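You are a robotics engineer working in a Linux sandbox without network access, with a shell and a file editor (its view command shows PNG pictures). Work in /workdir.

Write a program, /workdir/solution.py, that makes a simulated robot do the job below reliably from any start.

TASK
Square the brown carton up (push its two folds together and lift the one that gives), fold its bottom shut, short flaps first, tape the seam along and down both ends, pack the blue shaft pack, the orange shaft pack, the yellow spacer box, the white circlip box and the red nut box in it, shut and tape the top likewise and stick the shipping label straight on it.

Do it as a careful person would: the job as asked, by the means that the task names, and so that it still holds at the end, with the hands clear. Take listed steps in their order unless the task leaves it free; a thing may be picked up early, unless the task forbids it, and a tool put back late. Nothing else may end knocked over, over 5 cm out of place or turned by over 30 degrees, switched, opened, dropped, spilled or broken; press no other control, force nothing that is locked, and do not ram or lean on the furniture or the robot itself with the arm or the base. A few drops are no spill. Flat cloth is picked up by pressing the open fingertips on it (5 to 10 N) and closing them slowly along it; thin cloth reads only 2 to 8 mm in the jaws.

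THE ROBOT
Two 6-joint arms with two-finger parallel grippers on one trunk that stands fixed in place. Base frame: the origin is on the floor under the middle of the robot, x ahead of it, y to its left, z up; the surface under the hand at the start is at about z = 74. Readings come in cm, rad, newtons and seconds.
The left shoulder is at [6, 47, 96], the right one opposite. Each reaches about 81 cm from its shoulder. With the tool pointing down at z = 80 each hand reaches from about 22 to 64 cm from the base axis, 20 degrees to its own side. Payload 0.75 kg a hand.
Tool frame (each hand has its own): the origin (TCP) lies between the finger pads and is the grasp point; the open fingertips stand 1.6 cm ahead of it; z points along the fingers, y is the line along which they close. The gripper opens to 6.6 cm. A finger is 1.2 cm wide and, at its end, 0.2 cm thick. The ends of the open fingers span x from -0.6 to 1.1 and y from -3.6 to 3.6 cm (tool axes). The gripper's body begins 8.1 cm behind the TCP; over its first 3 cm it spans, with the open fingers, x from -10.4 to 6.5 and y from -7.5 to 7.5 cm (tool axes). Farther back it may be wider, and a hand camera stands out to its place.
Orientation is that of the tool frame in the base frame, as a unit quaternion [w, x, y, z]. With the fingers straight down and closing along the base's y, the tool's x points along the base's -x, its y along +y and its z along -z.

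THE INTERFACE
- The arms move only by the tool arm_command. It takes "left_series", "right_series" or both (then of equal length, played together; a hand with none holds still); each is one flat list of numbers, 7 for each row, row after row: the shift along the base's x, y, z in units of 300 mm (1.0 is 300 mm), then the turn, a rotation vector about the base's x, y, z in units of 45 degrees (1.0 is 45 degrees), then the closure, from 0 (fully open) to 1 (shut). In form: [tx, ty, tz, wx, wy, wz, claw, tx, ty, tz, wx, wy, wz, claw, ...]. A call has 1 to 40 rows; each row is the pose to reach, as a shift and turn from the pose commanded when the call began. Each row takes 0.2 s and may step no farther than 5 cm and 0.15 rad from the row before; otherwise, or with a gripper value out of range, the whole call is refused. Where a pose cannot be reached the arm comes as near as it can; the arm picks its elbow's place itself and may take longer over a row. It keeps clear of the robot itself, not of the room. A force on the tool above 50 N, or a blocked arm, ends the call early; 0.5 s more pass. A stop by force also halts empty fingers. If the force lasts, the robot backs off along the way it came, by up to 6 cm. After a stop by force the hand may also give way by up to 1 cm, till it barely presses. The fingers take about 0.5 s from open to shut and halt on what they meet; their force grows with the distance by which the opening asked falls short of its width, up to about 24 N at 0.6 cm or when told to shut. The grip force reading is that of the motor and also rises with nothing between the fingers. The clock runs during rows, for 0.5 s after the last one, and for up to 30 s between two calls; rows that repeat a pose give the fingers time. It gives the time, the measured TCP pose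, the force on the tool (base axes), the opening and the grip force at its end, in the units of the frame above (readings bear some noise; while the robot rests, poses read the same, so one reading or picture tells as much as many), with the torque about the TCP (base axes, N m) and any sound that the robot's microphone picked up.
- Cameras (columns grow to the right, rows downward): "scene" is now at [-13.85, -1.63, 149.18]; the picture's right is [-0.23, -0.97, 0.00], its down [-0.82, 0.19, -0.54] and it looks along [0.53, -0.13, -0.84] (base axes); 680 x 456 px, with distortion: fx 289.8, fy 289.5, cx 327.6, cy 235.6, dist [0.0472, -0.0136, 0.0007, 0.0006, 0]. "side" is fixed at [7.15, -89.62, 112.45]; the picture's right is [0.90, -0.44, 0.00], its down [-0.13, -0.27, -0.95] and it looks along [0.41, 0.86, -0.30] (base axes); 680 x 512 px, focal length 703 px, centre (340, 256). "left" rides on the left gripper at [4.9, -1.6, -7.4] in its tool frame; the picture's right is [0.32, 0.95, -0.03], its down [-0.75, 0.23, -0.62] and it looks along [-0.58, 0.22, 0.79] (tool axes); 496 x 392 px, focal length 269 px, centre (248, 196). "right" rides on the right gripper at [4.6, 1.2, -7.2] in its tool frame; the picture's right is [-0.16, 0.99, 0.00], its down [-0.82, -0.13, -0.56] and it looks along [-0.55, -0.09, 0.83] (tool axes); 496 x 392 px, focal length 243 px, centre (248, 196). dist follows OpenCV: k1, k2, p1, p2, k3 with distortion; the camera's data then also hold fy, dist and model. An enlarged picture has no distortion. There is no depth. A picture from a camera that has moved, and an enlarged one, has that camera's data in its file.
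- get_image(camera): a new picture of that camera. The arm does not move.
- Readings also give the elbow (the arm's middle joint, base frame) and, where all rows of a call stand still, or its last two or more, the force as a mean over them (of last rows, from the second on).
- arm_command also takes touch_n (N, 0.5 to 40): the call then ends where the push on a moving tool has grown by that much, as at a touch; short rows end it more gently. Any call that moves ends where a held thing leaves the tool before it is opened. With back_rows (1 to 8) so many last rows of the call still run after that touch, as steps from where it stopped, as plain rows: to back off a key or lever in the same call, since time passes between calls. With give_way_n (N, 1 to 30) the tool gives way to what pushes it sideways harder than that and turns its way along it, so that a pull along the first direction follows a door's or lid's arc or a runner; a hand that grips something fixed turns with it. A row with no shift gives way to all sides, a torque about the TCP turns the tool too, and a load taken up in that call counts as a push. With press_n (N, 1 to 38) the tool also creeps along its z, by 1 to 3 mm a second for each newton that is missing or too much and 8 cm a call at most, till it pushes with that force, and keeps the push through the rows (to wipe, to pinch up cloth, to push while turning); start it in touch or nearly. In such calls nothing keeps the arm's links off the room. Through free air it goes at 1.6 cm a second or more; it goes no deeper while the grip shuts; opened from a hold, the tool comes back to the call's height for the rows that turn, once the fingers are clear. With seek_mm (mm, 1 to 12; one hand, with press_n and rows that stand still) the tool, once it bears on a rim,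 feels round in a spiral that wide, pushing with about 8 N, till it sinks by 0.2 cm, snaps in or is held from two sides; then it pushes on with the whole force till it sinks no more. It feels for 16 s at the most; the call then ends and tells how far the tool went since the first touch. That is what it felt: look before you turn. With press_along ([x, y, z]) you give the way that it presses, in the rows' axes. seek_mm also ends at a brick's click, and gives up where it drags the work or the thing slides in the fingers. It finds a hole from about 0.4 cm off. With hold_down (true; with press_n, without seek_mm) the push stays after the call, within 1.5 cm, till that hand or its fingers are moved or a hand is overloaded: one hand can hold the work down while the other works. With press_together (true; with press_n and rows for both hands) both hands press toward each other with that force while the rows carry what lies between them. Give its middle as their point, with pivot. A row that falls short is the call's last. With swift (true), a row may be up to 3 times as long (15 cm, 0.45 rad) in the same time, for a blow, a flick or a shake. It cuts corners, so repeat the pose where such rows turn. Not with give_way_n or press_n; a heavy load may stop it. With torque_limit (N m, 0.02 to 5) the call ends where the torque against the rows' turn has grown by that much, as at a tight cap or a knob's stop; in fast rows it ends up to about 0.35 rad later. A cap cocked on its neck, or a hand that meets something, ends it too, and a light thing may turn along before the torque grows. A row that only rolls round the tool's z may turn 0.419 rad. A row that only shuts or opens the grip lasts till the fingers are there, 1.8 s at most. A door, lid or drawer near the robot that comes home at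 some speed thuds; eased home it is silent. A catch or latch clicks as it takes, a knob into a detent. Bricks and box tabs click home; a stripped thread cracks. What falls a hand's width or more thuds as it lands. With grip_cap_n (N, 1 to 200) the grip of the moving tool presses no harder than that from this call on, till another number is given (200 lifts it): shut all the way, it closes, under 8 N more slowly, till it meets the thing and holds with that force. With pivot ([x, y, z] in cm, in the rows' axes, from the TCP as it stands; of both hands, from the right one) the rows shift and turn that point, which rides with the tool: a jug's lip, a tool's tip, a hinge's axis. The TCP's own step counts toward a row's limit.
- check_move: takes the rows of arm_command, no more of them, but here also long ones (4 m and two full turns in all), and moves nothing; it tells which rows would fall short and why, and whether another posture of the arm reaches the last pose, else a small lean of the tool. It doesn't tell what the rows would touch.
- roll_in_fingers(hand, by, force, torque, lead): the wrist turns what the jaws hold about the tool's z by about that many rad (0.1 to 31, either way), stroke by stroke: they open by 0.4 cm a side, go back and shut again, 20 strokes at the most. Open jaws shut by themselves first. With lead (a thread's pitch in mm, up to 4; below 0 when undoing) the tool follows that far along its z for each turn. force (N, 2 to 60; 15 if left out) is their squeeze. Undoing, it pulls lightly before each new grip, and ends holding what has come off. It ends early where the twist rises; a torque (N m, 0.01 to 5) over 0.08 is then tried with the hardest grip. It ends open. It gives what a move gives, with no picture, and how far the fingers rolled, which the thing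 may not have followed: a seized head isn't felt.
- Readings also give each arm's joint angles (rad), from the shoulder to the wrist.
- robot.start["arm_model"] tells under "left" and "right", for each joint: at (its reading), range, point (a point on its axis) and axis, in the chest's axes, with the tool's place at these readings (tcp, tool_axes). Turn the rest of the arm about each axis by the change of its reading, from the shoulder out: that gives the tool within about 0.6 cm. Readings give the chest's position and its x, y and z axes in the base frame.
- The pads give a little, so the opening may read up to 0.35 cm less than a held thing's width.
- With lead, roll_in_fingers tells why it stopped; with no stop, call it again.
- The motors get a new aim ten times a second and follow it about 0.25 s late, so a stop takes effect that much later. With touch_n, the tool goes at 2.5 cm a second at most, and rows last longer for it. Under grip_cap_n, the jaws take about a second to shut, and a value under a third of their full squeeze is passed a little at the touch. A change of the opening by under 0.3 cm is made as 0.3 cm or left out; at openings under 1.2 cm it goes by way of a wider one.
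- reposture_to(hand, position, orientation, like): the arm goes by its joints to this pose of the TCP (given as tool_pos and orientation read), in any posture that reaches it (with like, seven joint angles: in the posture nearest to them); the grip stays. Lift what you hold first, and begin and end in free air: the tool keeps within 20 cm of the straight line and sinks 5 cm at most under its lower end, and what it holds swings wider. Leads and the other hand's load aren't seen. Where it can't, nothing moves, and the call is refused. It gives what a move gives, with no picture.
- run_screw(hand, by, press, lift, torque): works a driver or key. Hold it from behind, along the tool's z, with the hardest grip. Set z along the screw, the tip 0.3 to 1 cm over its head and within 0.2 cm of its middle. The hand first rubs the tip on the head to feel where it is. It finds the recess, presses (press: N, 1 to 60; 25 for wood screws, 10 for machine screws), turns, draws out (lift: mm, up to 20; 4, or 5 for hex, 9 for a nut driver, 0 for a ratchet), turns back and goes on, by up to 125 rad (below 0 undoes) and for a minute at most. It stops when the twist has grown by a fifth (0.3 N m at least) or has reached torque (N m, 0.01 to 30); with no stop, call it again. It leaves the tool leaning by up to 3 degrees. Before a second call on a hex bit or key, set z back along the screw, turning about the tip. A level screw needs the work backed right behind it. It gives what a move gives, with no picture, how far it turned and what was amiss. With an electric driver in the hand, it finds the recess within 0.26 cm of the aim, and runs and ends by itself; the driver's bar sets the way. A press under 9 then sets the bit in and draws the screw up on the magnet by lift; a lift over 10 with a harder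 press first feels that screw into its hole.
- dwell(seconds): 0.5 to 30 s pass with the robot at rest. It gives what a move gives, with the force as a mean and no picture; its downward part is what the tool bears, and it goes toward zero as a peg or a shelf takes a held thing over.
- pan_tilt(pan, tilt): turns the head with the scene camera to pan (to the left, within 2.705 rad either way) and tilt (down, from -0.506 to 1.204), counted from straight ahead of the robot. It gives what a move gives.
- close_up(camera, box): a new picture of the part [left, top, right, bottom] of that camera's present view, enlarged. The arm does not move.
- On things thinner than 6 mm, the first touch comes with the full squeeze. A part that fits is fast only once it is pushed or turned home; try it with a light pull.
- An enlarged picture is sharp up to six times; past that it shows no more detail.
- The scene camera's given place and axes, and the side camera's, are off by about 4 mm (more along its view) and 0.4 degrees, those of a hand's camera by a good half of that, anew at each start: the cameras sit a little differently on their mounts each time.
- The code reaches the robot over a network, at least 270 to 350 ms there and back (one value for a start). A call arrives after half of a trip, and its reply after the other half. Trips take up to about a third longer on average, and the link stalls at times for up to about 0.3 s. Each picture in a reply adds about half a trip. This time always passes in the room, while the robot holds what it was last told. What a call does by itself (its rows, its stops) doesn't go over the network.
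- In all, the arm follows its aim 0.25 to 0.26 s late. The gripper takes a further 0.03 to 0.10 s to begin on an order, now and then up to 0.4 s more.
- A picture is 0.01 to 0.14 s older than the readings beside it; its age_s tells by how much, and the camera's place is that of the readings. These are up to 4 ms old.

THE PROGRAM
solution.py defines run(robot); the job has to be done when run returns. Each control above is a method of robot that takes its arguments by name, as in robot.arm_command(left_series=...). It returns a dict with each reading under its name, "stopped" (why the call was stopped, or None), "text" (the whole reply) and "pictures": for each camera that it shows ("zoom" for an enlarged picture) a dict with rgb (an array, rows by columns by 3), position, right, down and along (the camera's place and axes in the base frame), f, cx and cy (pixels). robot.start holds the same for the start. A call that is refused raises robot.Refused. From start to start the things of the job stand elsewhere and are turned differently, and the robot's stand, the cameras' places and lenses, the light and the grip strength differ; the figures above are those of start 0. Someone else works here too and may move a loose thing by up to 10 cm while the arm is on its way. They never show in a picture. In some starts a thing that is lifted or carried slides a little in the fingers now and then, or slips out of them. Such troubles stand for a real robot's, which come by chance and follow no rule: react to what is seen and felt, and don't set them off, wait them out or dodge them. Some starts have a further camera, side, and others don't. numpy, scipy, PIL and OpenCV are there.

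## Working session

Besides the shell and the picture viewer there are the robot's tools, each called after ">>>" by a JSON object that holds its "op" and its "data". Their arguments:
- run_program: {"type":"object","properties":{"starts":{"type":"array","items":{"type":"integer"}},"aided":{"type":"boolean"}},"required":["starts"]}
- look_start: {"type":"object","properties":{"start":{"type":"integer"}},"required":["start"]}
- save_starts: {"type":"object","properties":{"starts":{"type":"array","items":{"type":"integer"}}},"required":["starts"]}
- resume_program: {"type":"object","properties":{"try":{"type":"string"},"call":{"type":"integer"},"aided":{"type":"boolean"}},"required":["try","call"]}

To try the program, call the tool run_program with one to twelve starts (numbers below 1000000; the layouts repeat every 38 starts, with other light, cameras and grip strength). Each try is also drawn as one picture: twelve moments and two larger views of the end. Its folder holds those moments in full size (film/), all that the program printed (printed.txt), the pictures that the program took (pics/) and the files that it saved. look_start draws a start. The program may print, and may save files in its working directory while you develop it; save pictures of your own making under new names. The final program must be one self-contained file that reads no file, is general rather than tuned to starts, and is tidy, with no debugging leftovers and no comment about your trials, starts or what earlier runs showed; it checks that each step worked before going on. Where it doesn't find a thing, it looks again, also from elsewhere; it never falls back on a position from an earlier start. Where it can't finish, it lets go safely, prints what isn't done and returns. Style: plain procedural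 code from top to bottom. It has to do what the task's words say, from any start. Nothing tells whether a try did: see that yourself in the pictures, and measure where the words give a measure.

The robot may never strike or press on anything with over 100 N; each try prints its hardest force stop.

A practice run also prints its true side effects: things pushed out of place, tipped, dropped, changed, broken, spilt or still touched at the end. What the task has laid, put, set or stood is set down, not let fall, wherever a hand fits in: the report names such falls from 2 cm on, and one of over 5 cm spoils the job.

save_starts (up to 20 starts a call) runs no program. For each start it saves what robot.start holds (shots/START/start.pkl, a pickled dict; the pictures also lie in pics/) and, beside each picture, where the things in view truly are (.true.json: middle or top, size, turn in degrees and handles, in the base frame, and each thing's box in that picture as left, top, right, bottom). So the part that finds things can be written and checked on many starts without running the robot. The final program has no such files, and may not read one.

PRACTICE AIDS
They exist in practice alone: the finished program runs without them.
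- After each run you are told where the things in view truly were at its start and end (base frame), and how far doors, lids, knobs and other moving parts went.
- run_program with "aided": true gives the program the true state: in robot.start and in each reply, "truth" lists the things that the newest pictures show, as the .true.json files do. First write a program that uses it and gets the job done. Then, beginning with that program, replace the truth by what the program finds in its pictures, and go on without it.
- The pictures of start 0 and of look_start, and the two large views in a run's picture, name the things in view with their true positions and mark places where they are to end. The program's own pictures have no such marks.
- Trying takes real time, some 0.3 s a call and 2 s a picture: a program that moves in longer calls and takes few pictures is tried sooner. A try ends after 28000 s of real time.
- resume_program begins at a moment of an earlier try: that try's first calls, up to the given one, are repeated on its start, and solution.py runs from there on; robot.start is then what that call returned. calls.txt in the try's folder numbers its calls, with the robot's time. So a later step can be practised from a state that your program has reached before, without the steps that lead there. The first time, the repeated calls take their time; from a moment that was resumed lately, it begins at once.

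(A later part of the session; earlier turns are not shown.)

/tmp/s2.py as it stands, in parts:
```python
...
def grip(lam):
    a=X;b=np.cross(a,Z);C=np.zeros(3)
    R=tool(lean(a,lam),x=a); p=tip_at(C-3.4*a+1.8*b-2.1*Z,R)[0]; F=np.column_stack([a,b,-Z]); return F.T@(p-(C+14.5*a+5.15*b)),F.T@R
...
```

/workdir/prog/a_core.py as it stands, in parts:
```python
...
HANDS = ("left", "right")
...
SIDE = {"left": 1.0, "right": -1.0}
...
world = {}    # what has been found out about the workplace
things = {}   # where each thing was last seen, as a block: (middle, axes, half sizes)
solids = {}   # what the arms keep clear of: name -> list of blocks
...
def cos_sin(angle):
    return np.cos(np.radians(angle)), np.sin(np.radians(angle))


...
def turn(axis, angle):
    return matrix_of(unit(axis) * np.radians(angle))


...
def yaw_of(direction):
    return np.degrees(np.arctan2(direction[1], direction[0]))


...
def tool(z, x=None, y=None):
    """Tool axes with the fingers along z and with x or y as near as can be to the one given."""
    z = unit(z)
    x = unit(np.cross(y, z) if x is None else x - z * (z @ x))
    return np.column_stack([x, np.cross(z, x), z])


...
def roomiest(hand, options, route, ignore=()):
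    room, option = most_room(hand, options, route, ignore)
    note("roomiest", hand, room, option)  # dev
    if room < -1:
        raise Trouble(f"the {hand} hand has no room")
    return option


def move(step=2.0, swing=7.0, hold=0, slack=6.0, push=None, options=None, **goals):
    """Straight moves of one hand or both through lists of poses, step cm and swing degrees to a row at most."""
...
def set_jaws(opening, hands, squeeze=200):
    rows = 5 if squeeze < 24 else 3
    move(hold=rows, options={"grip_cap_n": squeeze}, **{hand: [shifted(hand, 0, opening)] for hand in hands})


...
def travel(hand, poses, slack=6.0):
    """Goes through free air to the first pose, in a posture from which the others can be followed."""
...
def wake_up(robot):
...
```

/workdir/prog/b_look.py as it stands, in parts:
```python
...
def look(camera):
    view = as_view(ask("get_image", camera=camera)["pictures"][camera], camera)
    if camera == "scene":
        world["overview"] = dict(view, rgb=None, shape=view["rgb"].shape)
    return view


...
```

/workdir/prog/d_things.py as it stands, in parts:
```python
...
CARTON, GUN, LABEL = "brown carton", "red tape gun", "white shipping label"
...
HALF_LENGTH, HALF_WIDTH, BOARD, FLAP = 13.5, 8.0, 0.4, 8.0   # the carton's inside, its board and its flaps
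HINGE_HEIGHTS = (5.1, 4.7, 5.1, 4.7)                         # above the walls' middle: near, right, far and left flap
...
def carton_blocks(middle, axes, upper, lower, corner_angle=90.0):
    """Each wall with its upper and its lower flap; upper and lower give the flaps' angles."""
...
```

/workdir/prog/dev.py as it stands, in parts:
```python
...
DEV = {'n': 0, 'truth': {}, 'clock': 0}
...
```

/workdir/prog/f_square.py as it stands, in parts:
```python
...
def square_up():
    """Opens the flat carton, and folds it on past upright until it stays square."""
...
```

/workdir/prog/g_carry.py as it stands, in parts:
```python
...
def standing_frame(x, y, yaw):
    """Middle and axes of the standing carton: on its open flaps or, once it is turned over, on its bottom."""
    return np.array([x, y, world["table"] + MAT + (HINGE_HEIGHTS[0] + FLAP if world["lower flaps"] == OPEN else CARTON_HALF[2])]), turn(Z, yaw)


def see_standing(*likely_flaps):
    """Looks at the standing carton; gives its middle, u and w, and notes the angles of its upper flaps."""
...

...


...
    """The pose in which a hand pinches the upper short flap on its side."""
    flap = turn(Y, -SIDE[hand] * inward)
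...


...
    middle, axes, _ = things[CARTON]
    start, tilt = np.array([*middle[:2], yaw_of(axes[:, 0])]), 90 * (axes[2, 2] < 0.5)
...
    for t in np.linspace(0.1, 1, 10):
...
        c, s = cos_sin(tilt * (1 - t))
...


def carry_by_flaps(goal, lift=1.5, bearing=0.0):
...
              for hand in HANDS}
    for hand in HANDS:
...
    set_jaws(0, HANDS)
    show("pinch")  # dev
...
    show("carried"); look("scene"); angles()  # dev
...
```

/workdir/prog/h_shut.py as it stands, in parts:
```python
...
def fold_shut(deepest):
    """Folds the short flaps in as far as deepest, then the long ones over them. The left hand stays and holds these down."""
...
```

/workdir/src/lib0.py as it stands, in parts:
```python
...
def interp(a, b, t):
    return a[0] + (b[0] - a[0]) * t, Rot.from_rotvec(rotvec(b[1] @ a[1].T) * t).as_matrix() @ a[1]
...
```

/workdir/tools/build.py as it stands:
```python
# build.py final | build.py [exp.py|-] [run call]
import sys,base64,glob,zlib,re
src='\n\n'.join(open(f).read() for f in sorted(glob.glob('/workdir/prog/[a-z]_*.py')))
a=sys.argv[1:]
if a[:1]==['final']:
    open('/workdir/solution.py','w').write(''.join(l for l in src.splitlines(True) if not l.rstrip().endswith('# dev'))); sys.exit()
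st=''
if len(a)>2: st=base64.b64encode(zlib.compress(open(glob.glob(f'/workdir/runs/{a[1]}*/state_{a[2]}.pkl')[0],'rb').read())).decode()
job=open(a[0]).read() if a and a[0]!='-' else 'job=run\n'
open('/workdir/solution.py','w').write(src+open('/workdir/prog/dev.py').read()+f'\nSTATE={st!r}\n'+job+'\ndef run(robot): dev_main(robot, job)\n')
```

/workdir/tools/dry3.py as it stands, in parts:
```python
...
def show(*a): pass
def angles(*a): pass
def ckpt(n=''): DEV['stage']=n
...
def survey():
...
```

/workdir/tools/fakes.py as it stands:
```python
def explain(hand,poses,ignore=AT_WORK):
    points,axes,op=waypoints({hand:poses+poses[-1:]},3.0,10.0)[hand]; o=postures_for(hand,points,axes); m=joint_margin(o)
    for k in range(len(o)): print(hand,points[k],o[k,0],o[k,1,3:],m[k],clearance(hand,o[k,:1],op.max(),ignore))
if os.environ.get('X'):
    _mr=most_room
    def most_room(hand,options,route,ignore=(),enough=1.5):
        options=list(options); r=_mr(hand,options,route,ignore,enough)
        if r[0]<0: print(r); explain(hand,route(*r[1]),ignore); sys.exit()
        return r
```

```bash
cd /workdir && python3 - <<'E'
p='/workdir/prog/g_carry.py'; s=open(p).read()
a=s.index('def on_short_flap')
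s=s[:a]+'''def on_short_flap(hand, middle, axes, pitch, inward, above=0.0, opening=0.0):
    """The pose in which a hand pinches the upper short flap on its side."""
    flap = turn(Y, -SIDE[hand] * inward)
    tip = [-SIDE[hand] * END, pitch / 16, HINGE_HEIGHTS[1] + above] + 4.5 * flap[:, 2]
    return middle + axes @ tip, axes @ flap @ turn(X, -pitch) @ tool(-Z, x=-Y), opening


def carrying_route(hand, goal, lift, pitch, inward):
    """Poses that come at a short flap, lift the carton, stand it at the goal and leave it."""
    middle, axes, _ = things[CARTON]
    start, tilt = np.array([*middle[:2], yaw_of(axes[:, 0])]), 90 * (axes[2, 2] < 0.5)
    frames = [(middle + lift * Z, axes)]
    for t in np.linspace(0.1, 1, 10):
        place, level = standing_frame(*(start + t * (goal - start)))
        c, s = cos_sin(tilt * (1 - t))
        frames.append((place + (lift + CARTON_HALF[1] * s + (HINGE_HEIGHTS[0] + FLAP) * (c - 1)) * Z, level @ turn(X, tilt * (1 - t))))
    return ([on_short_flap(hand, middle, axes, pitch, inward, above, 5.8) for above in (5.5, 0)]
            + [on_short_flap(hand, *frame, pitch, inward) for frame in frames + [standing_frame(*goal)]]
            + [on_short_flap(hand, *standing_frame(*goal), angle, inward, above, 4.5) for angle, above in ((pitch, 0), (min(pitch, -10), 5.5))])


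def carry_by_flaps(goal, lift=1.5, bearing=0.0):
    """Takes the lying or standing carton by its short flaps and stands it at the goal (x, y, yaw)."""
    best_pitch = 25 if things[CARTON][1][2, 2] < 0.5 else -5
    grips = sorted(itertools.product(range(-29, 50, 6), (12, 18, 6)), key=lambda grip: abs(grip[0] - best_pitch) + 3 * abs(grip[1] - 12))
    routes = {hand: carrying_route(hand, goal, lift, *roomiest(hand, grips, lambda *grip: carrying_route(hand, goal, lift, *grip), AT_WORK))
              for hand in HANDS}
    for hand in HANDS:
        travel(hand, routes[hand])
    along(routes, 1, 2)
    set_jaws(0, HANDS)
    show("pinch")  # dev
    along(routes, 2, 3, step=0.4, push=dict.fromkeys(HANDS, bearing * Z))
    along(routes, 3, -3, step=1.5, swing=5)
    show("carried"); look("scene"); angles()  # dev
    along(routes, -3, -2, step=0.4, push=dict.fromkeys(HANDS, 0 * Z))
    along(routes, -2, -1, hold=2)
    along(routes, -1, None)
    things[CARTON] = (*standing_frame(*goal), CARTON_HALF)
    solids[CARTON] = carton_blocks(*standing_frame(*goal), world["upper flaps"], world["lower flaps"])
'''
s=s.replace('def on_short_flap','''def along(routes, first, last, **how):
    """Moves the hands along a stretch of {hand: poses}."""
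    move(**how, **{hand: poses[first:last] for hand, poses in routes.items()})


def on_short_flap''',1)
open(p,'w').write(s)
E
cat > exp/f4.py <<'E'
def job(robot):
    wake_up(robot); survey(); ckpt('surveyed')
    DEV['dwell'] = 1 if things[CARTON][0][0] < 42 else 20
    square_up(); ckpt('square')
    P, W = np.array([35, -4, -90]), np.array([39, -15, -60])
    carry_by_flaps(P); see_standing(); ckpt('up')
    carry_by_flaps(W, 0.8); see_standing(); ckpt('W')
    fold_shut(113)
E
V='UNREACH|no way|roomiest' python3 tools/dry3.py exp/f4.py all 2>&1 | sed 's/   roomiest//' | tr '\n' ' ' | sed -E 's/(ok [0-9. ]+[0-9]|\]) +(left|right|[0-9]+ )/\1\n\2/g' | cut -c1-330
```

```text
 left 1.33 (17 0)  right 7.34 (22)  left 1.76 (43 18)  right 1.56 (49 12)  left 15.52 (-5 12)  right 19.14 (-5 12) 0 ok 157 59 1.4
left 1.21 (17 20)  right 13.96 (22)  left 1.86 (43 18)  right 2.19 (25 12)  left 15.37 (-5 12)  right 19.02 (-5 12) 1 ok 158 59 1.3
left 2.89 (22 0)  right 9.59 (22)  left 1.16 (43 18)  right 2.77 (49 12)  left 15.02 (-5 12)  right 18.73 (-5 12) 2 ok 156 59 1.3
left 0.94 (17 40)  right 15.64 (22)  left 2.04 (37 12)  right 1.63 (37 12)  left 16.33 (-5 12)  right 19.47 (-5 12) 3 ok 160 59 1.2
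left -3.44 (46 20) 4 TROUBLE the left hand has no room ['job:4', 'square_up:100', 'raise_fold:60', 'roomiest:419']
left -0.30 (17 0)  right 13.91 (22)  left 1.17 (43 18)  right 1.69 (25 12)  left 14.95 (-5 12)  right 18.67 (-5 12) 5 ok 155 59 1.3
left 4.61 (22 0)  right 6.55 (22)  left 1.45 (43 18)  right 1.07 (49 12)  left 15.59 (-5 12)  right 19.20 (-5 12) 6 ok 156 59 1.4
left 1.71 (22 0)  right 9.21 (22)  left 1.62 (37 12)  right 2.34 (37 12)  left 16.33 (-5 12)  right 19.47 (-5 12) 7 ok 156 59 1.2
left 2.93 (22 0)  right 11.97 (22)  left 2.47 (43 18)  right 0.30 (49 12)  left 15.88 (-5 12)  right 19.44 (-5 12) 8 ok 157 59 1.3
left 2.22 (22 0)  right 13.43 (22)  left 1.53 (31 12)  right 2.57 (43 12)  left 15.96 (-5 12)  right 19.47 (-5 12) 9 ok 154 59 1.4
left -0.28 (34 40)  right -0.55 (10)  left 2.78 (25 12)  right 1.02 (49 18)  left 15.81 (-5 12)  right 19.38 (-5 12) 10 ok 160 59 1.2
left 1.78 (17 0)  right 5.71 (22)  left 2.07 (43 18)  right 2.08 (49 12)  left 15.59 (-5 12)  right 19.20 (-5 12) 11 ok 156 59 2.1
left 1.53 (22 0)  right 6.87 (22)  left 1.79 (37 12)  right 2.47 (43 12)  left 15.88 (-5 12)  right 19.44 (-5 12) 12 ok 156 59 2.1
left 1.82 (17 0)  right 15.80 (22)  left 1.67 (43 18)  right 1.67 (43 12)  left 15.30 (-5 12)  right 18.96 (-5 12) 13 ok 156 59 1.4
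left 3.04 (22 0)  right 15.94 (22)  left 2.57 (43 18)  right 2.78 (49 12)  left 14.95 (-5 12)  right 18.67 (-5 12) 14 ok 154 59 1.4
left 1.82 (17 0)  right 18.05 (22)  left 2.33 (37 12)  right 2.02 (25 12)  left 16.33 (-5 12)  right 19.47 (-5 12) 15 ok 156 59 1.3
left 2.57 (17 0)  right 7.27 (22)  left 1.87 (43 18)  right 2.08 (49 12)  left 15.45 (-5 12)  right 19.08 (-5 12) 16 ok 156 59 2.3
left 2.82 (22 0)  right 16.35 (22)  left 1.62 (37 12)  right 1.62 (37 12)  left 16.33 (-5 12)  right 19.47 (-5 12) 17 ok 158 59 1.2
left 3.10 (22 20)  right 16.64 (22)  left 2.53 (37 12)  right 1.82 (37 12)  left 16.33 (-5 12)  right 19.47 (-5 12) 18 ok 158 59 1.2
left -99.00 (22 0) 19 TROUBLE the left hand has no room ['job:4', 'square_up:100', 'raise_fold:60', 'roomiest:419']
left 2.73 (22 20)  right 15.28 (22)  left 2.39 (43 18)  right 1.95 (43 12)  left 15.45 (-5 12)  right 19.08 (-5 12) 20 ok 155 59 1.3
left 2.23 (17 0)  right 18.18 (22)  left 2.67 (25 12)  right 1.70 (31 12)  left 15.16 (-5 12)  right 18.84 (-5 12) 21 ok 155 59 1.3
left 4.63 (22 0)  right 11.77 (22)  left 1.99 (31 12)  right 2.51 (25 12)  left 16.41 (-5 12)  right 19.47 (-5 12) 22 ok 157 59 2.3
left 1.64 (17 20)  right 6.99 (22)  left 1.06 (43 18)  right 0.84 (49 12)  left 15.37 (-5 12)  right 19.02 (-5 12) 23 ok 157 59 1.4
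left 2.26 (22 20)  right -1.54 (10) 24 TROUBLE the right hand has no room ['job:4', 'square_up:100', 'raise_fold:63', 'roomiest:419']
left 3.04 (22 0)  right 11.89 (22)  left 1.52 (37 12)  right 1.52 (31 12)  left 16.26 (-5 12)  right 19.47 (-5 12) 25 ok 165 60 1.2
left 2.27 (22 0)  right 10.17 (22)  left 2.57 (43 18)  right 2.57 (43 12)  left 15.96 (-5 12)  right 19.47 (-5 12) 26 ok 155 59 1.5
left 1.77 (17 0)  right 10.19 (22)  left 1.77 (43 18)  right 1.41 (49 12)  left 15.37 (-5 12)  right 19.02 (-5 12) 27 ok 156 59 2.4
left 1.81 (17 0)  right 12.48 (22)  left 2.27 (43 18)  right 2.27 (43 12)  left 15.74 (-5 12)  right 19.32 (-5 12) 28 ok 156 59 1.4
left 1.30 (17 20)  right 3.91 (22)  left 2.28 (37 12)  right 1.77 (43 12)  left 15.37 (-5 12)  right 19.02 (-5 12) 29 ok 157 59 1.3
left 2.58 (22 0)  right 10.83 (22)  left 2.36 (43 18)  right 1.87 (25 12)  left 15.66 (-5 12)  right 19.26 (-5 12) 30 ok 154 59 1.3
left 1.54 (17 20)  right 6.23 (22)  left 1.86 (37 12)  right 1.87 (43 12)  left 15.45 (-5 12)  right 19.08 (-5 12) 31 ok 157 59 1.3
left 1.96 (17 0)  right 11.30 (22)  left 1.77 (43 18)  right 2.11 (43 12)  left 15.37 (-5 12)  right 19.02 (-5 12) 32 ok 153 59 1.2
left 0.40 (17 -20)  right 10.28 (22)  left 1.60 (31 12)  right 2.26 (43 12)  left 15.52 (-5 12)  right 19.14 (-5 12) 33 ok 153 59 1.2
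left 1.64 (17 0)  right 10.47 (22)  left 2.67 (43 18)  right 2.06 (37 12)  left 16.03 (-5 12)  right 19.47 (-5 12) 34 ok 156 59 1.6
left 0.42 (17 20)  right 9.11 (22)  left 1.67 (43 18)  right 1.67 (43 12)  left 15.30 (-5 12)  right 18.96 (-5 12) 35 ok 157 59 2.3
left -1.05 (28 20) 36 TROUBLE the left hand has no room ['job:4', 'square_up:100', 'raise_fold:60', 'roomiest:419']
left -1.89 (40 40) 37 TROUBLE the left hand has no room ['job:4', 'square_up:100', 'raise_fold:60', 'roomiest:419'] 
```

```bash
cd /workdir && python3 - <<'E'
p='/workdir/prog/g_carry.py'; s=open(p).read()
a=s.index('def on_short_flap'); b=s.index('def carrying_route')
s=s[:a]+'''def on_short_flap(hand, middle, axes, pitch, inward, back=0.0, opening=0.0):
    """The pose in which a hand pinches the upper short flap on its side, clear of the far flap."""
    flap = turn(Y, -SIDE[hand] * inward)
    fingers = flap @ turn(X, -pitch) @ tool(-Z, x=-Y)
    tip = [-SIDE[hand] * END, np.interp(pitch, [0, 25, 37, 49], [0, 3, 1.8, 0]), HINGE_HEIGHTS[1]] + 4.9 * flap[:, 2]
    return middle + axes @ (tip + back * fingers[:, 2] / fingers[2, 2]), axes @ fingers, opening


'''+s[b:]
s=s.replace("above, 5.8) for above in (5.5, 0)]","back, 5.8) for back in (4.6, 0)]").replace("angle, inward, above, 4.5) for angle, above in ((pitch, 0), (min(pitch, -10), 5.5))])","angle, inward, back, 4.5) for angle, back in ((pitch, 0), (min(pitch, -10), 5.5))])")
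s=s.replace("(12, 18, 6)), key=lambda grip: abs(grip[0] - best_pitch) + 3 * abs(grip[1] - 12))","(10, 16, 4)), key=lambda grip: abs(grip[0] - best_pitch) + 3 * abs(grip[1] - 10))")
open(p,'w').write(s)
E
V='UNREACH|no way|roomiest' python3 tools/dry3.py exp/f4.py 20 2 15 23 0 6 2>&1 | sed 's/   roomiest//' | tr '\n' ' ' | sed -E 's/(ok [0-9. ]+[0-9]|\]) +(left|right|[0-9]+ )/\1\n\2/g' | cut -c1-330; python3 tools/build.py exp/f4.py
```

```text
 left 2.73 (22 20)  right 15.28 (22)  left 1.52 (25 10)  right 1.99 (31 10)  left 16.04 (-5 10)  right 19.49 (-5 10) 20 ok 156 59 1.3
left 2.89 (22 0)  right 9.59 (22)  left -0.37 (49 10)  right 2.11 (37 10)  left 15.61 (-5 10)  right 19.29 (-5 10) 2 ok 156 59 1.3
left 1.82 (17 0)  right 18.05 (22)  left 3.00 (25 10)  right 4.36 (25 10)  left 16.94 (-5 10)  right 19.49 (-5 10) 15 ok 155 59 1.3
left 1.64 (17 20)  right 6.99 (22)  left 0.13 (49 16)  right 0.13 (49 10)  left 15.97 (-5 10)  right 19.49 (-5 10) 23 ok 157 59 2.3
left 1.33 (17 0)  right 7.34 (22)  left 0.39 (49 16)  right 0.33 (49 16)  left 16.12 (-5 10)  right 19.49 (-5 10) 0 ok 157 59 1.5
left 4.61 (22 0)  right 6.55 (22)  left 0.43 (49 10)  right 0.43 (49 16)  left 16.19 (-5 10)  right 19.49 (-5 10) 6 ok 156
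59 1.4 
```

>>> {"op": "run_program", "data": {"starts": [20,2,15,23], "aided": true}}

```text
start 20: the program ran to its end; ended at 511 s after 245 calls; force stops 0; side effects: none; picture: runs/065_start20/film.png
truly, at the start (base frame, cm): brown carton middle [44.3, -0.7, 74.1], turned -92.0 degrees; blue shaft pack middle [64.3, -24.6, 75.1], turned -84.0 degrees; brown carton inside top [39.8, -0.5, 82.2], turned -92.0 degrees; orange shaft pack middle [63.7, 7.4, 75.1], turned -90.0 degrees; yellow spacer box middle [42.9, 37.6, 75.4], turned 138.0 degrees; white circlip box middle [30.3, 18.5, 75.4], turned 103.0 degrees; red nut box middle [43.8, 28.4, 75.4], turned 12.0 degrees; shipping label middle [54.1, 31.2, 81.2], turned -89.0 degrees; brown carton left bottom flap middle [35.8, 5.2, 74.7], turned to 0.0 degrees (shut 90.0, open 0.0); label feeder middle [56.7, 31.2, 77.4], turned -89.0 degrees; brown carton left wall middle [44.5, 4.8, 74.7], turned to 2.0 degrees (shut 90.0, open 0.0); brown carton front bottom flap middle [35.2, -0.3, 74.1], turned to 0.0 degrees (shut 90.0, open 0.0); brown carton back bottom flap middle [34.6, -16.3, 75.0], turned to 0.0 degrees (shut 90.0, open 0.0); brown carton left top flap middle [53.2, 4.5, 74.7], turned to 0.0 degrees (shut 90.0, open 0.0); brown carton back wall middle [43.7, -16.6, 75.0], turned to 178.0 degrees (shut 90.0, open 0.0); brown carton front top flap middle [53.4, -1.0, 74.1], turned to 0.0 degrees (shut 90.0, open 0.0)
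truly, at the end (base frame, cm): brown carton middle [45.6, 10.1, 74.1], turned -91.0 degrees; blue shaft pack middle [64.3, -24.6, 75.1], turned -84.0 degrees; brown carton inside top [41.1, 10.2, 82.2], turned -91.0 degrees; orange shaft pack middle [63.7, 7.4, 75.1], turned -90.0 degrees; yellow spacer box middle [42.9, 37.6, 75.4], turned 138.0 degrees; white circlip box middle [28.5, 22.4, 75.4], turned 130.0 degrees; red nut box middle [43.8, 28.4, 75.4], turned 12.0 degrees; shipping label middle [54.1, 31.2, 81.2], turned -89.0 degrees
truly, parts that move: brown carton left bottom flap turns from 90 (shut) to 0 (open) degrees: 0 at the start, 0 to 0.1 on the way, 0.1 at the end; brown carton left wall turns from 90 (shut) to 0 (open) degrees: 2 at the start, 2 to 2.1 on the way, 2 at the end; brown carton front bottom flap turns from 90 (shut) to 0 (open) degrees: 0 at the start, 0 to 0.1 on the way, 0 at the end; brown carton back bottom flap turns from 90 (shut) to 0 (open) degrees: 0 at the start, 0 to 0.5 on the way, 0.5 at the end; brown carton left top flap turns from 90 (shut) to 0 (open) degrees: 0 at the start, -0.1 to 0.1 on the way, -0.1 at the end; brown carton back wall turns from 90 (shut) to 0 (open) degrees: 178 at the start, 178 to 178 on the way, 178 at the end; brown carton front top flap turns from 90 (shut) to 0 (open) degrees: 0 at the start, 0 to 0.4 on the way, 0.3 at the end; brown carton back top flap turns from 90 (shut) to 0 (open) degrees: 0 at the start, 0 to 0.6 on the way, 0.5 at the end

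start 2: the program ran to its end; ended at 503 s after 247 calls; force stops 0; side effects: none; picture: runs/065_start2/film.png
truly, at the start (base frame, cm): brown carton middle [39.2, -3.6, 73.5], turned -78.0 degrees; blue shaft pack middle [64.4, 8.8, 74.5], turned -94.0 degrees; brown carton inside top [34.9, -4.5, 81.7], turned -78.0 degrees; orange shaft pack middle [62.0, -21.5, 74.5], turned -94.0 degrees; yellow spacer box middle [35.0, 24.2, 75.1], turned -111.0 degrees; white circlip box middle [44.2, 35.8, 75.1], turned 123.0 degrees; red nut box middle [46.3, 18.8, 75.2], turned 29.0 degrees; shipping label middle [60.5, 33.8, 80.7], turned -114.0 degrees; brown carton front bottom flap middle [30.3, -5.5, 73.5], turned to 0.0 degrees (shut 90.0, open 0.0); brown carton left bottom flap middle [29.5, 0.0, 74.2], turned to 0.0 degrees (shut 90.0, open 0.0); brown carton left wall middle [38.1, 1.8, 74.2], turned to 2.0 degrees (shut 90.0, open 0.0); brown carton back bottom flap middle [33.6, -21.1, 74.5], turned to 0.0 degrees (shut 90.0, open 0.0); brown carton left top flap middle [46.6, 3.6, 74.2], turned to 0.0 degrees (shut 90.0, open 0.0); brown carton back wall middle [42.6, -19.2, 74.5], turned to 178.0 degrees (shut 90.0, open 0.0); brown carton front top flap middle [48.1, -1.7, 73.5], turned to 0.0 degrees (shut 90.0, open 0.0); label feeder middle [62.9, 32.7, 76.9], turned -114.0 degrees
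truly, at the end (base frame, cm): brown carton middle [41.3, -3.9, 74.2], turned -78.0 degrees; blue shaft pack middle [64.4, 8.8, 74.5], turned -94.0 degrees; brown carton inside top [36.5, -4.8, 82.1], turned -78.0 degrees; orange shaft pack middle [62.0, -21.5, 74.5], turned -94.0 degrees; yellow spacer box middle [35.0, 24.2, 75.1], turned -111.0 degrees; white circlip box middle [44.2, 35.8, 75.1], turned 123.0 degrees; red nut box middle [46.3, 18.8, 75.2], turned 29.0 degrees; shipping label middle [60.5, 33.8, 80.7], turned -114.0 degrees
truly, parts that move: brown carton front bottom flap turns from 90 (shut) to 0 (open) degrees: 0 at the start, 0 to 1.2 on the way, 1.2 at the end; brown carton left bottom flap turns from 90 (shut) to 0 (open) degrees: 0 at the start, -0.8 to 0.1 on the way, -0.8 at the end; brown carton left wall turns from 90 (shut) to 0 (open) degrees: 2 at the start, 2 to 2 on the way, 2 at the end; brown carton back bottom flap turns from 90 (shut) to 0 (open) degrees: 0 at the start, 0 to 0.3 on the way, 0.1 at the end; brown carton left top flap turns from 90 (shut) to 0 (open) degrees: 0 at the start, 0 to 0.3 on the way, 0.3 at the end; brown carton back wall turns from 90 (shut) to 0 (open) degrees: 178 at the start, 178 to 178 on the way, 178 at the end; brown carton front top flap turns from 90 (shut) to 0 (open) degrees: 0 at the start, 0 to 0.1 on the way, 0.1 at the end; brown carton back top flap turns from 90 (shut) to 0 (open) degrees: 0 at the start, -2.1 to 0.4 on the way, -1.5 at the end

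start 15: the program ran to its end; ended at 407 s after 206 calls; force stops 0; side effects: none; picture: runs/065_start15/film.png
truly, at the start (base frame, cm): brown carton middle [46.7, -3.0, 75.3], turned -86.0 degrees; blue shaft pack middle [66.7, 12.0, 76.3], turned 95.0 degrees; brown carton inside top [42.3, -3.4, 83.5], turned -86.0 degrees; orange shaft pack middle [69.5, -18.8, 76.3], turned -72.0 degrees; yellow spacer box middle [37.2, 23.6, 76.7], turned 82.0 degrees; white circlip box middle [46.9, 34.8, 76.7], turned -90.0 degrees; red nut box middle [47.1, 20.9, 76.7], turned -145.0 degrees; shipping label middle [58.6, 33.3, 82.4], turned -98.0 degrees; brown carton back bottom flap middle [38.8, -19.7, 76.3], turned to 0.0 degrees (shut 90.0, open 0.0); brown carton front bottom flap middle [37.6, -3.7, 75.3], turned to 0.0 degrees (shut 90.0, open 0.0); brown carton left bottom flap middle [37.6, 1.8, 76.0], turned to 0.0 degrees (shut 90.0, open 0.0); brown carton right bottom flap middle [39.6, -25.1, 75.6], turned to -0.0 degrees (shut 90.0, open 0.0); brown carton back wall middle [47.9, -19.0, 76.3], turned to 178.0 degrees (shut 90.0, open 0.0); brown carton left wall middle [46.3, 2.5, 76.0], turned to 2.0 degrees (shut 90.0, open 0.0); label feeder middle [61.2, 32.9, 78.7], turned -98.0 degrees; brown carton right wall middle [48.3, -24.5, 75.6], turned to 2.0 degrees (shut 90.0, open 0.0)
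truly, at the end (base frame, cm): brown carton middle [46.5, 5.6, 75.3], turned -87.0 degrees; blue shaft pack middle [66.7, 12.0, 76.3], turned 95.0 degrees; brown carton inside top [42.1, 5.4, 83.5], turned -87.0 degrees; orange shaft pack middle [69.5, -18.8, 76.3], turned -72.0 degrees; yellow spacer box middle [37.2, 23.6, 76.7], turned 82.0 degrees; white circlip box middle [46.9, 34.8, 76.7], turned -90.0 degrees; red nut box middle [47.0, 22.9, 76.7], turned -156.0 degrees; shipping label middle [58.6, 33.3, 82.4], turned -98.0 degrees
truly, parts that move: brown carton back bottom flap turns from 90 (shut) to 0 (open) degrees: 0 at the start, 0 to 0.4 on the way, 0.4 at the end; brown carton front bottom flap turns from 90 (shut) to 0 (open) degrees: 0 at the start, 0 to 0 on the way, 0 at the end; brown carton left bottom flap turns from 90 (shut) to 0 (open) degrees: 0 at the start, 0 to 0.1 on the way, 0.1 at the end; brown carton right bottom flap turns from 90 (shut) to 0 (open) degrees: -0 at the start, -0.1 to 0.1 on the way, -0.1 at the end; brown carton back wall turns from 90 (shut) to 0 (open) degrees: 178 at the start, 178 to 178 on the way, 178 at the end; brown carton left wall turns from 90 (shut) to 0 (open) degrees: 2 at the start, 2 to 2 on the way, 2 at the end; brown carton right wall turns from 90 (shut) to 0 (open) degrees: 2 at the start, 2 to 2 on the way, 2 at the end; brown carton back top flap turns from 90 (shut) to 0 (open) degrees: 0 at the start, 0 to 0.5 on the way, 0.5 at the end

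start 23: the program ran to its end; ended at 603 s after 252 calls; force stops 0; side effects: ct carton back bottom is still touched; picture: runs/065_start23/film.png
truly, at the start (base frame, cm): brown carton middle [35.7, -3.5, 74.0], turned -93.0 degrees; blue shaft pack middle [53.2, -27.7, 75.0], turned -88.0 degrees; brown carton inside top [31.3, -3.3, 82.2], turned -93.0 degrees; orange shaft pack middle [56.5, 6.9, 75.0], turned 76.0 degrees; yellow spacer box middle [31.8, 19.6, 75.6], turned 159.0 degrees; white circlip box middle [31.5, 32.9, 75.6], turned -97.0 degrees; red nut box middle [48.6, 15.9, 75.7], turned 86.0 degrees; shipping label middle [44.4, 34.0, 81.1], turned -86.0 degrees; brown carton back wall middle [35.0, -19.5, 74.9], turned to 178.0 degrees (shut 90.0, open 0.0); brown carton back bottom flap middle [25.9, -19.1, 74.9], turned to 0.0 degrees (shut 90.0, open 0.0); brown carton front bottom flap middle [26.6, -3.1, 74.0], turned to 0.0 degrees (shut 90.0, open 0.0); brown carton left wall middle [36.0, 2.0, 74.7], turned to 2.0 degrees (shut 90.0, open 0.0); brown carton back top flap middle [44.1, -19.9, 74.9], turned to 0.0 degrees (shut 90.0, open 0.0); brown carton front top flap middle [44.8, -3.9, 74.0], turned to 0.0 degrees (shut 90.0, open 0.0); brown carton left bottom flap middle [27.2, 2.4, 74.7], turned to 0.0 degrees (shut 90.0, open 0.0); brown carton right wall middle [34.7, -25.0, 74.3], turned to 2.0 degrees (shut 90.0, open 0.0)
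truly, at the end (base frame, cm): brown carton middle [30.4, -22.6, 87.0], turned -52.0 degrees; blue shaft pack middle [54.1, -27.7, 75.0], turned -92.0 degrees; brown carton inside top [36.9, -17.6, 91.4], turned -52.0 degrees; orange shaft pack middle [56.5, 6.9, 75.0], turned 76.0 degrees; yellow spacer box middle [31.8, 19.6, 75.6], turned 160.0 degrees; white circlip box middle [31.5, 32.9, 75.6], turned -97.0 degrees; red nut box middle [48.9, 16.6, 75.7], turned 81.0 degrees; shipping label middle [44.4, 34.0, 81.1], turned -86.0 degrees; brown carton left bottom flap middle [31.0, -10.0, 91.7], turned to 89.7 degrees (shut 90.0, open 0.0); brown carton back bottom flap middle [40.2, -15.1, 92.0], turned to 90.0 degrees (shut 90.0, open 0.0); brown carton left wall middle [28.6, -6.8, 87.0], turned to 89.6 degrees (shut 90.0, open 0.0); brown carton front bottom flap middle [32.5, -20.9, 95.1], turned to 41.3 degrees (shut 90.0, open 0.0); brown carton back wall middle [43.4, -12.7, 87.0], turned to 90.4 degrees (shut 90.0, open 0.0); brown carton left top flap middle [28.6, -6.8, 78.2], turned to 1.3 degrees (shut 90.0, open 0.0); brown carton right bottom flap middle [42.8, -25.2, 91.7], turned to 89.7 degrees (shut 90.0, open 0.0); brown carton back top flap middle [43.5, -12.6, 77.8], turned to -0.7 degrees (shut 90.0, open 0.0)
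truly, parts that move: brown carton back wall turns from 90 (shut) to 0 (open) degrees: 178 at the start, 45 to 178 on the way, 90.4 at the end; brown carton back bottom flap turns from 90 (shut) to 0 (open) degrees: 0 at the start, 0 to 90 on the way, 90 at the end; brown carton front bottom flap turns from 90 (shut) to 0 (open) degrees: 0 at the start, 0 to 72.3 on the way, 41.3 at the end; brown carton left wall turns from 90 (shut) to 0 (open) degrees: 2 at the start, 2 to 92.3 on the way, 89.6 at the end; brown carton back top flap turns from 90 (shut) to 0 (open) degrees: 0 at the start, -0.7 to 0.3 on the way, -0.7 at the end; brown carton front top flap turns from 90 (shut) to 0 (open) degrees: 0 at the start, 0 to 0.1 on the way, 0 at the end; brown carton left bottom flap turns from 90 (shut) to 0 (open) degrees: 0 at the start, -16 to 109.7 on the way, 89.7 at the end; brown carton right wall turns from 90 (shut) to 0 (open) degrees: 2 at the start, 2 to 135 on the way, 89.6 at the end
```

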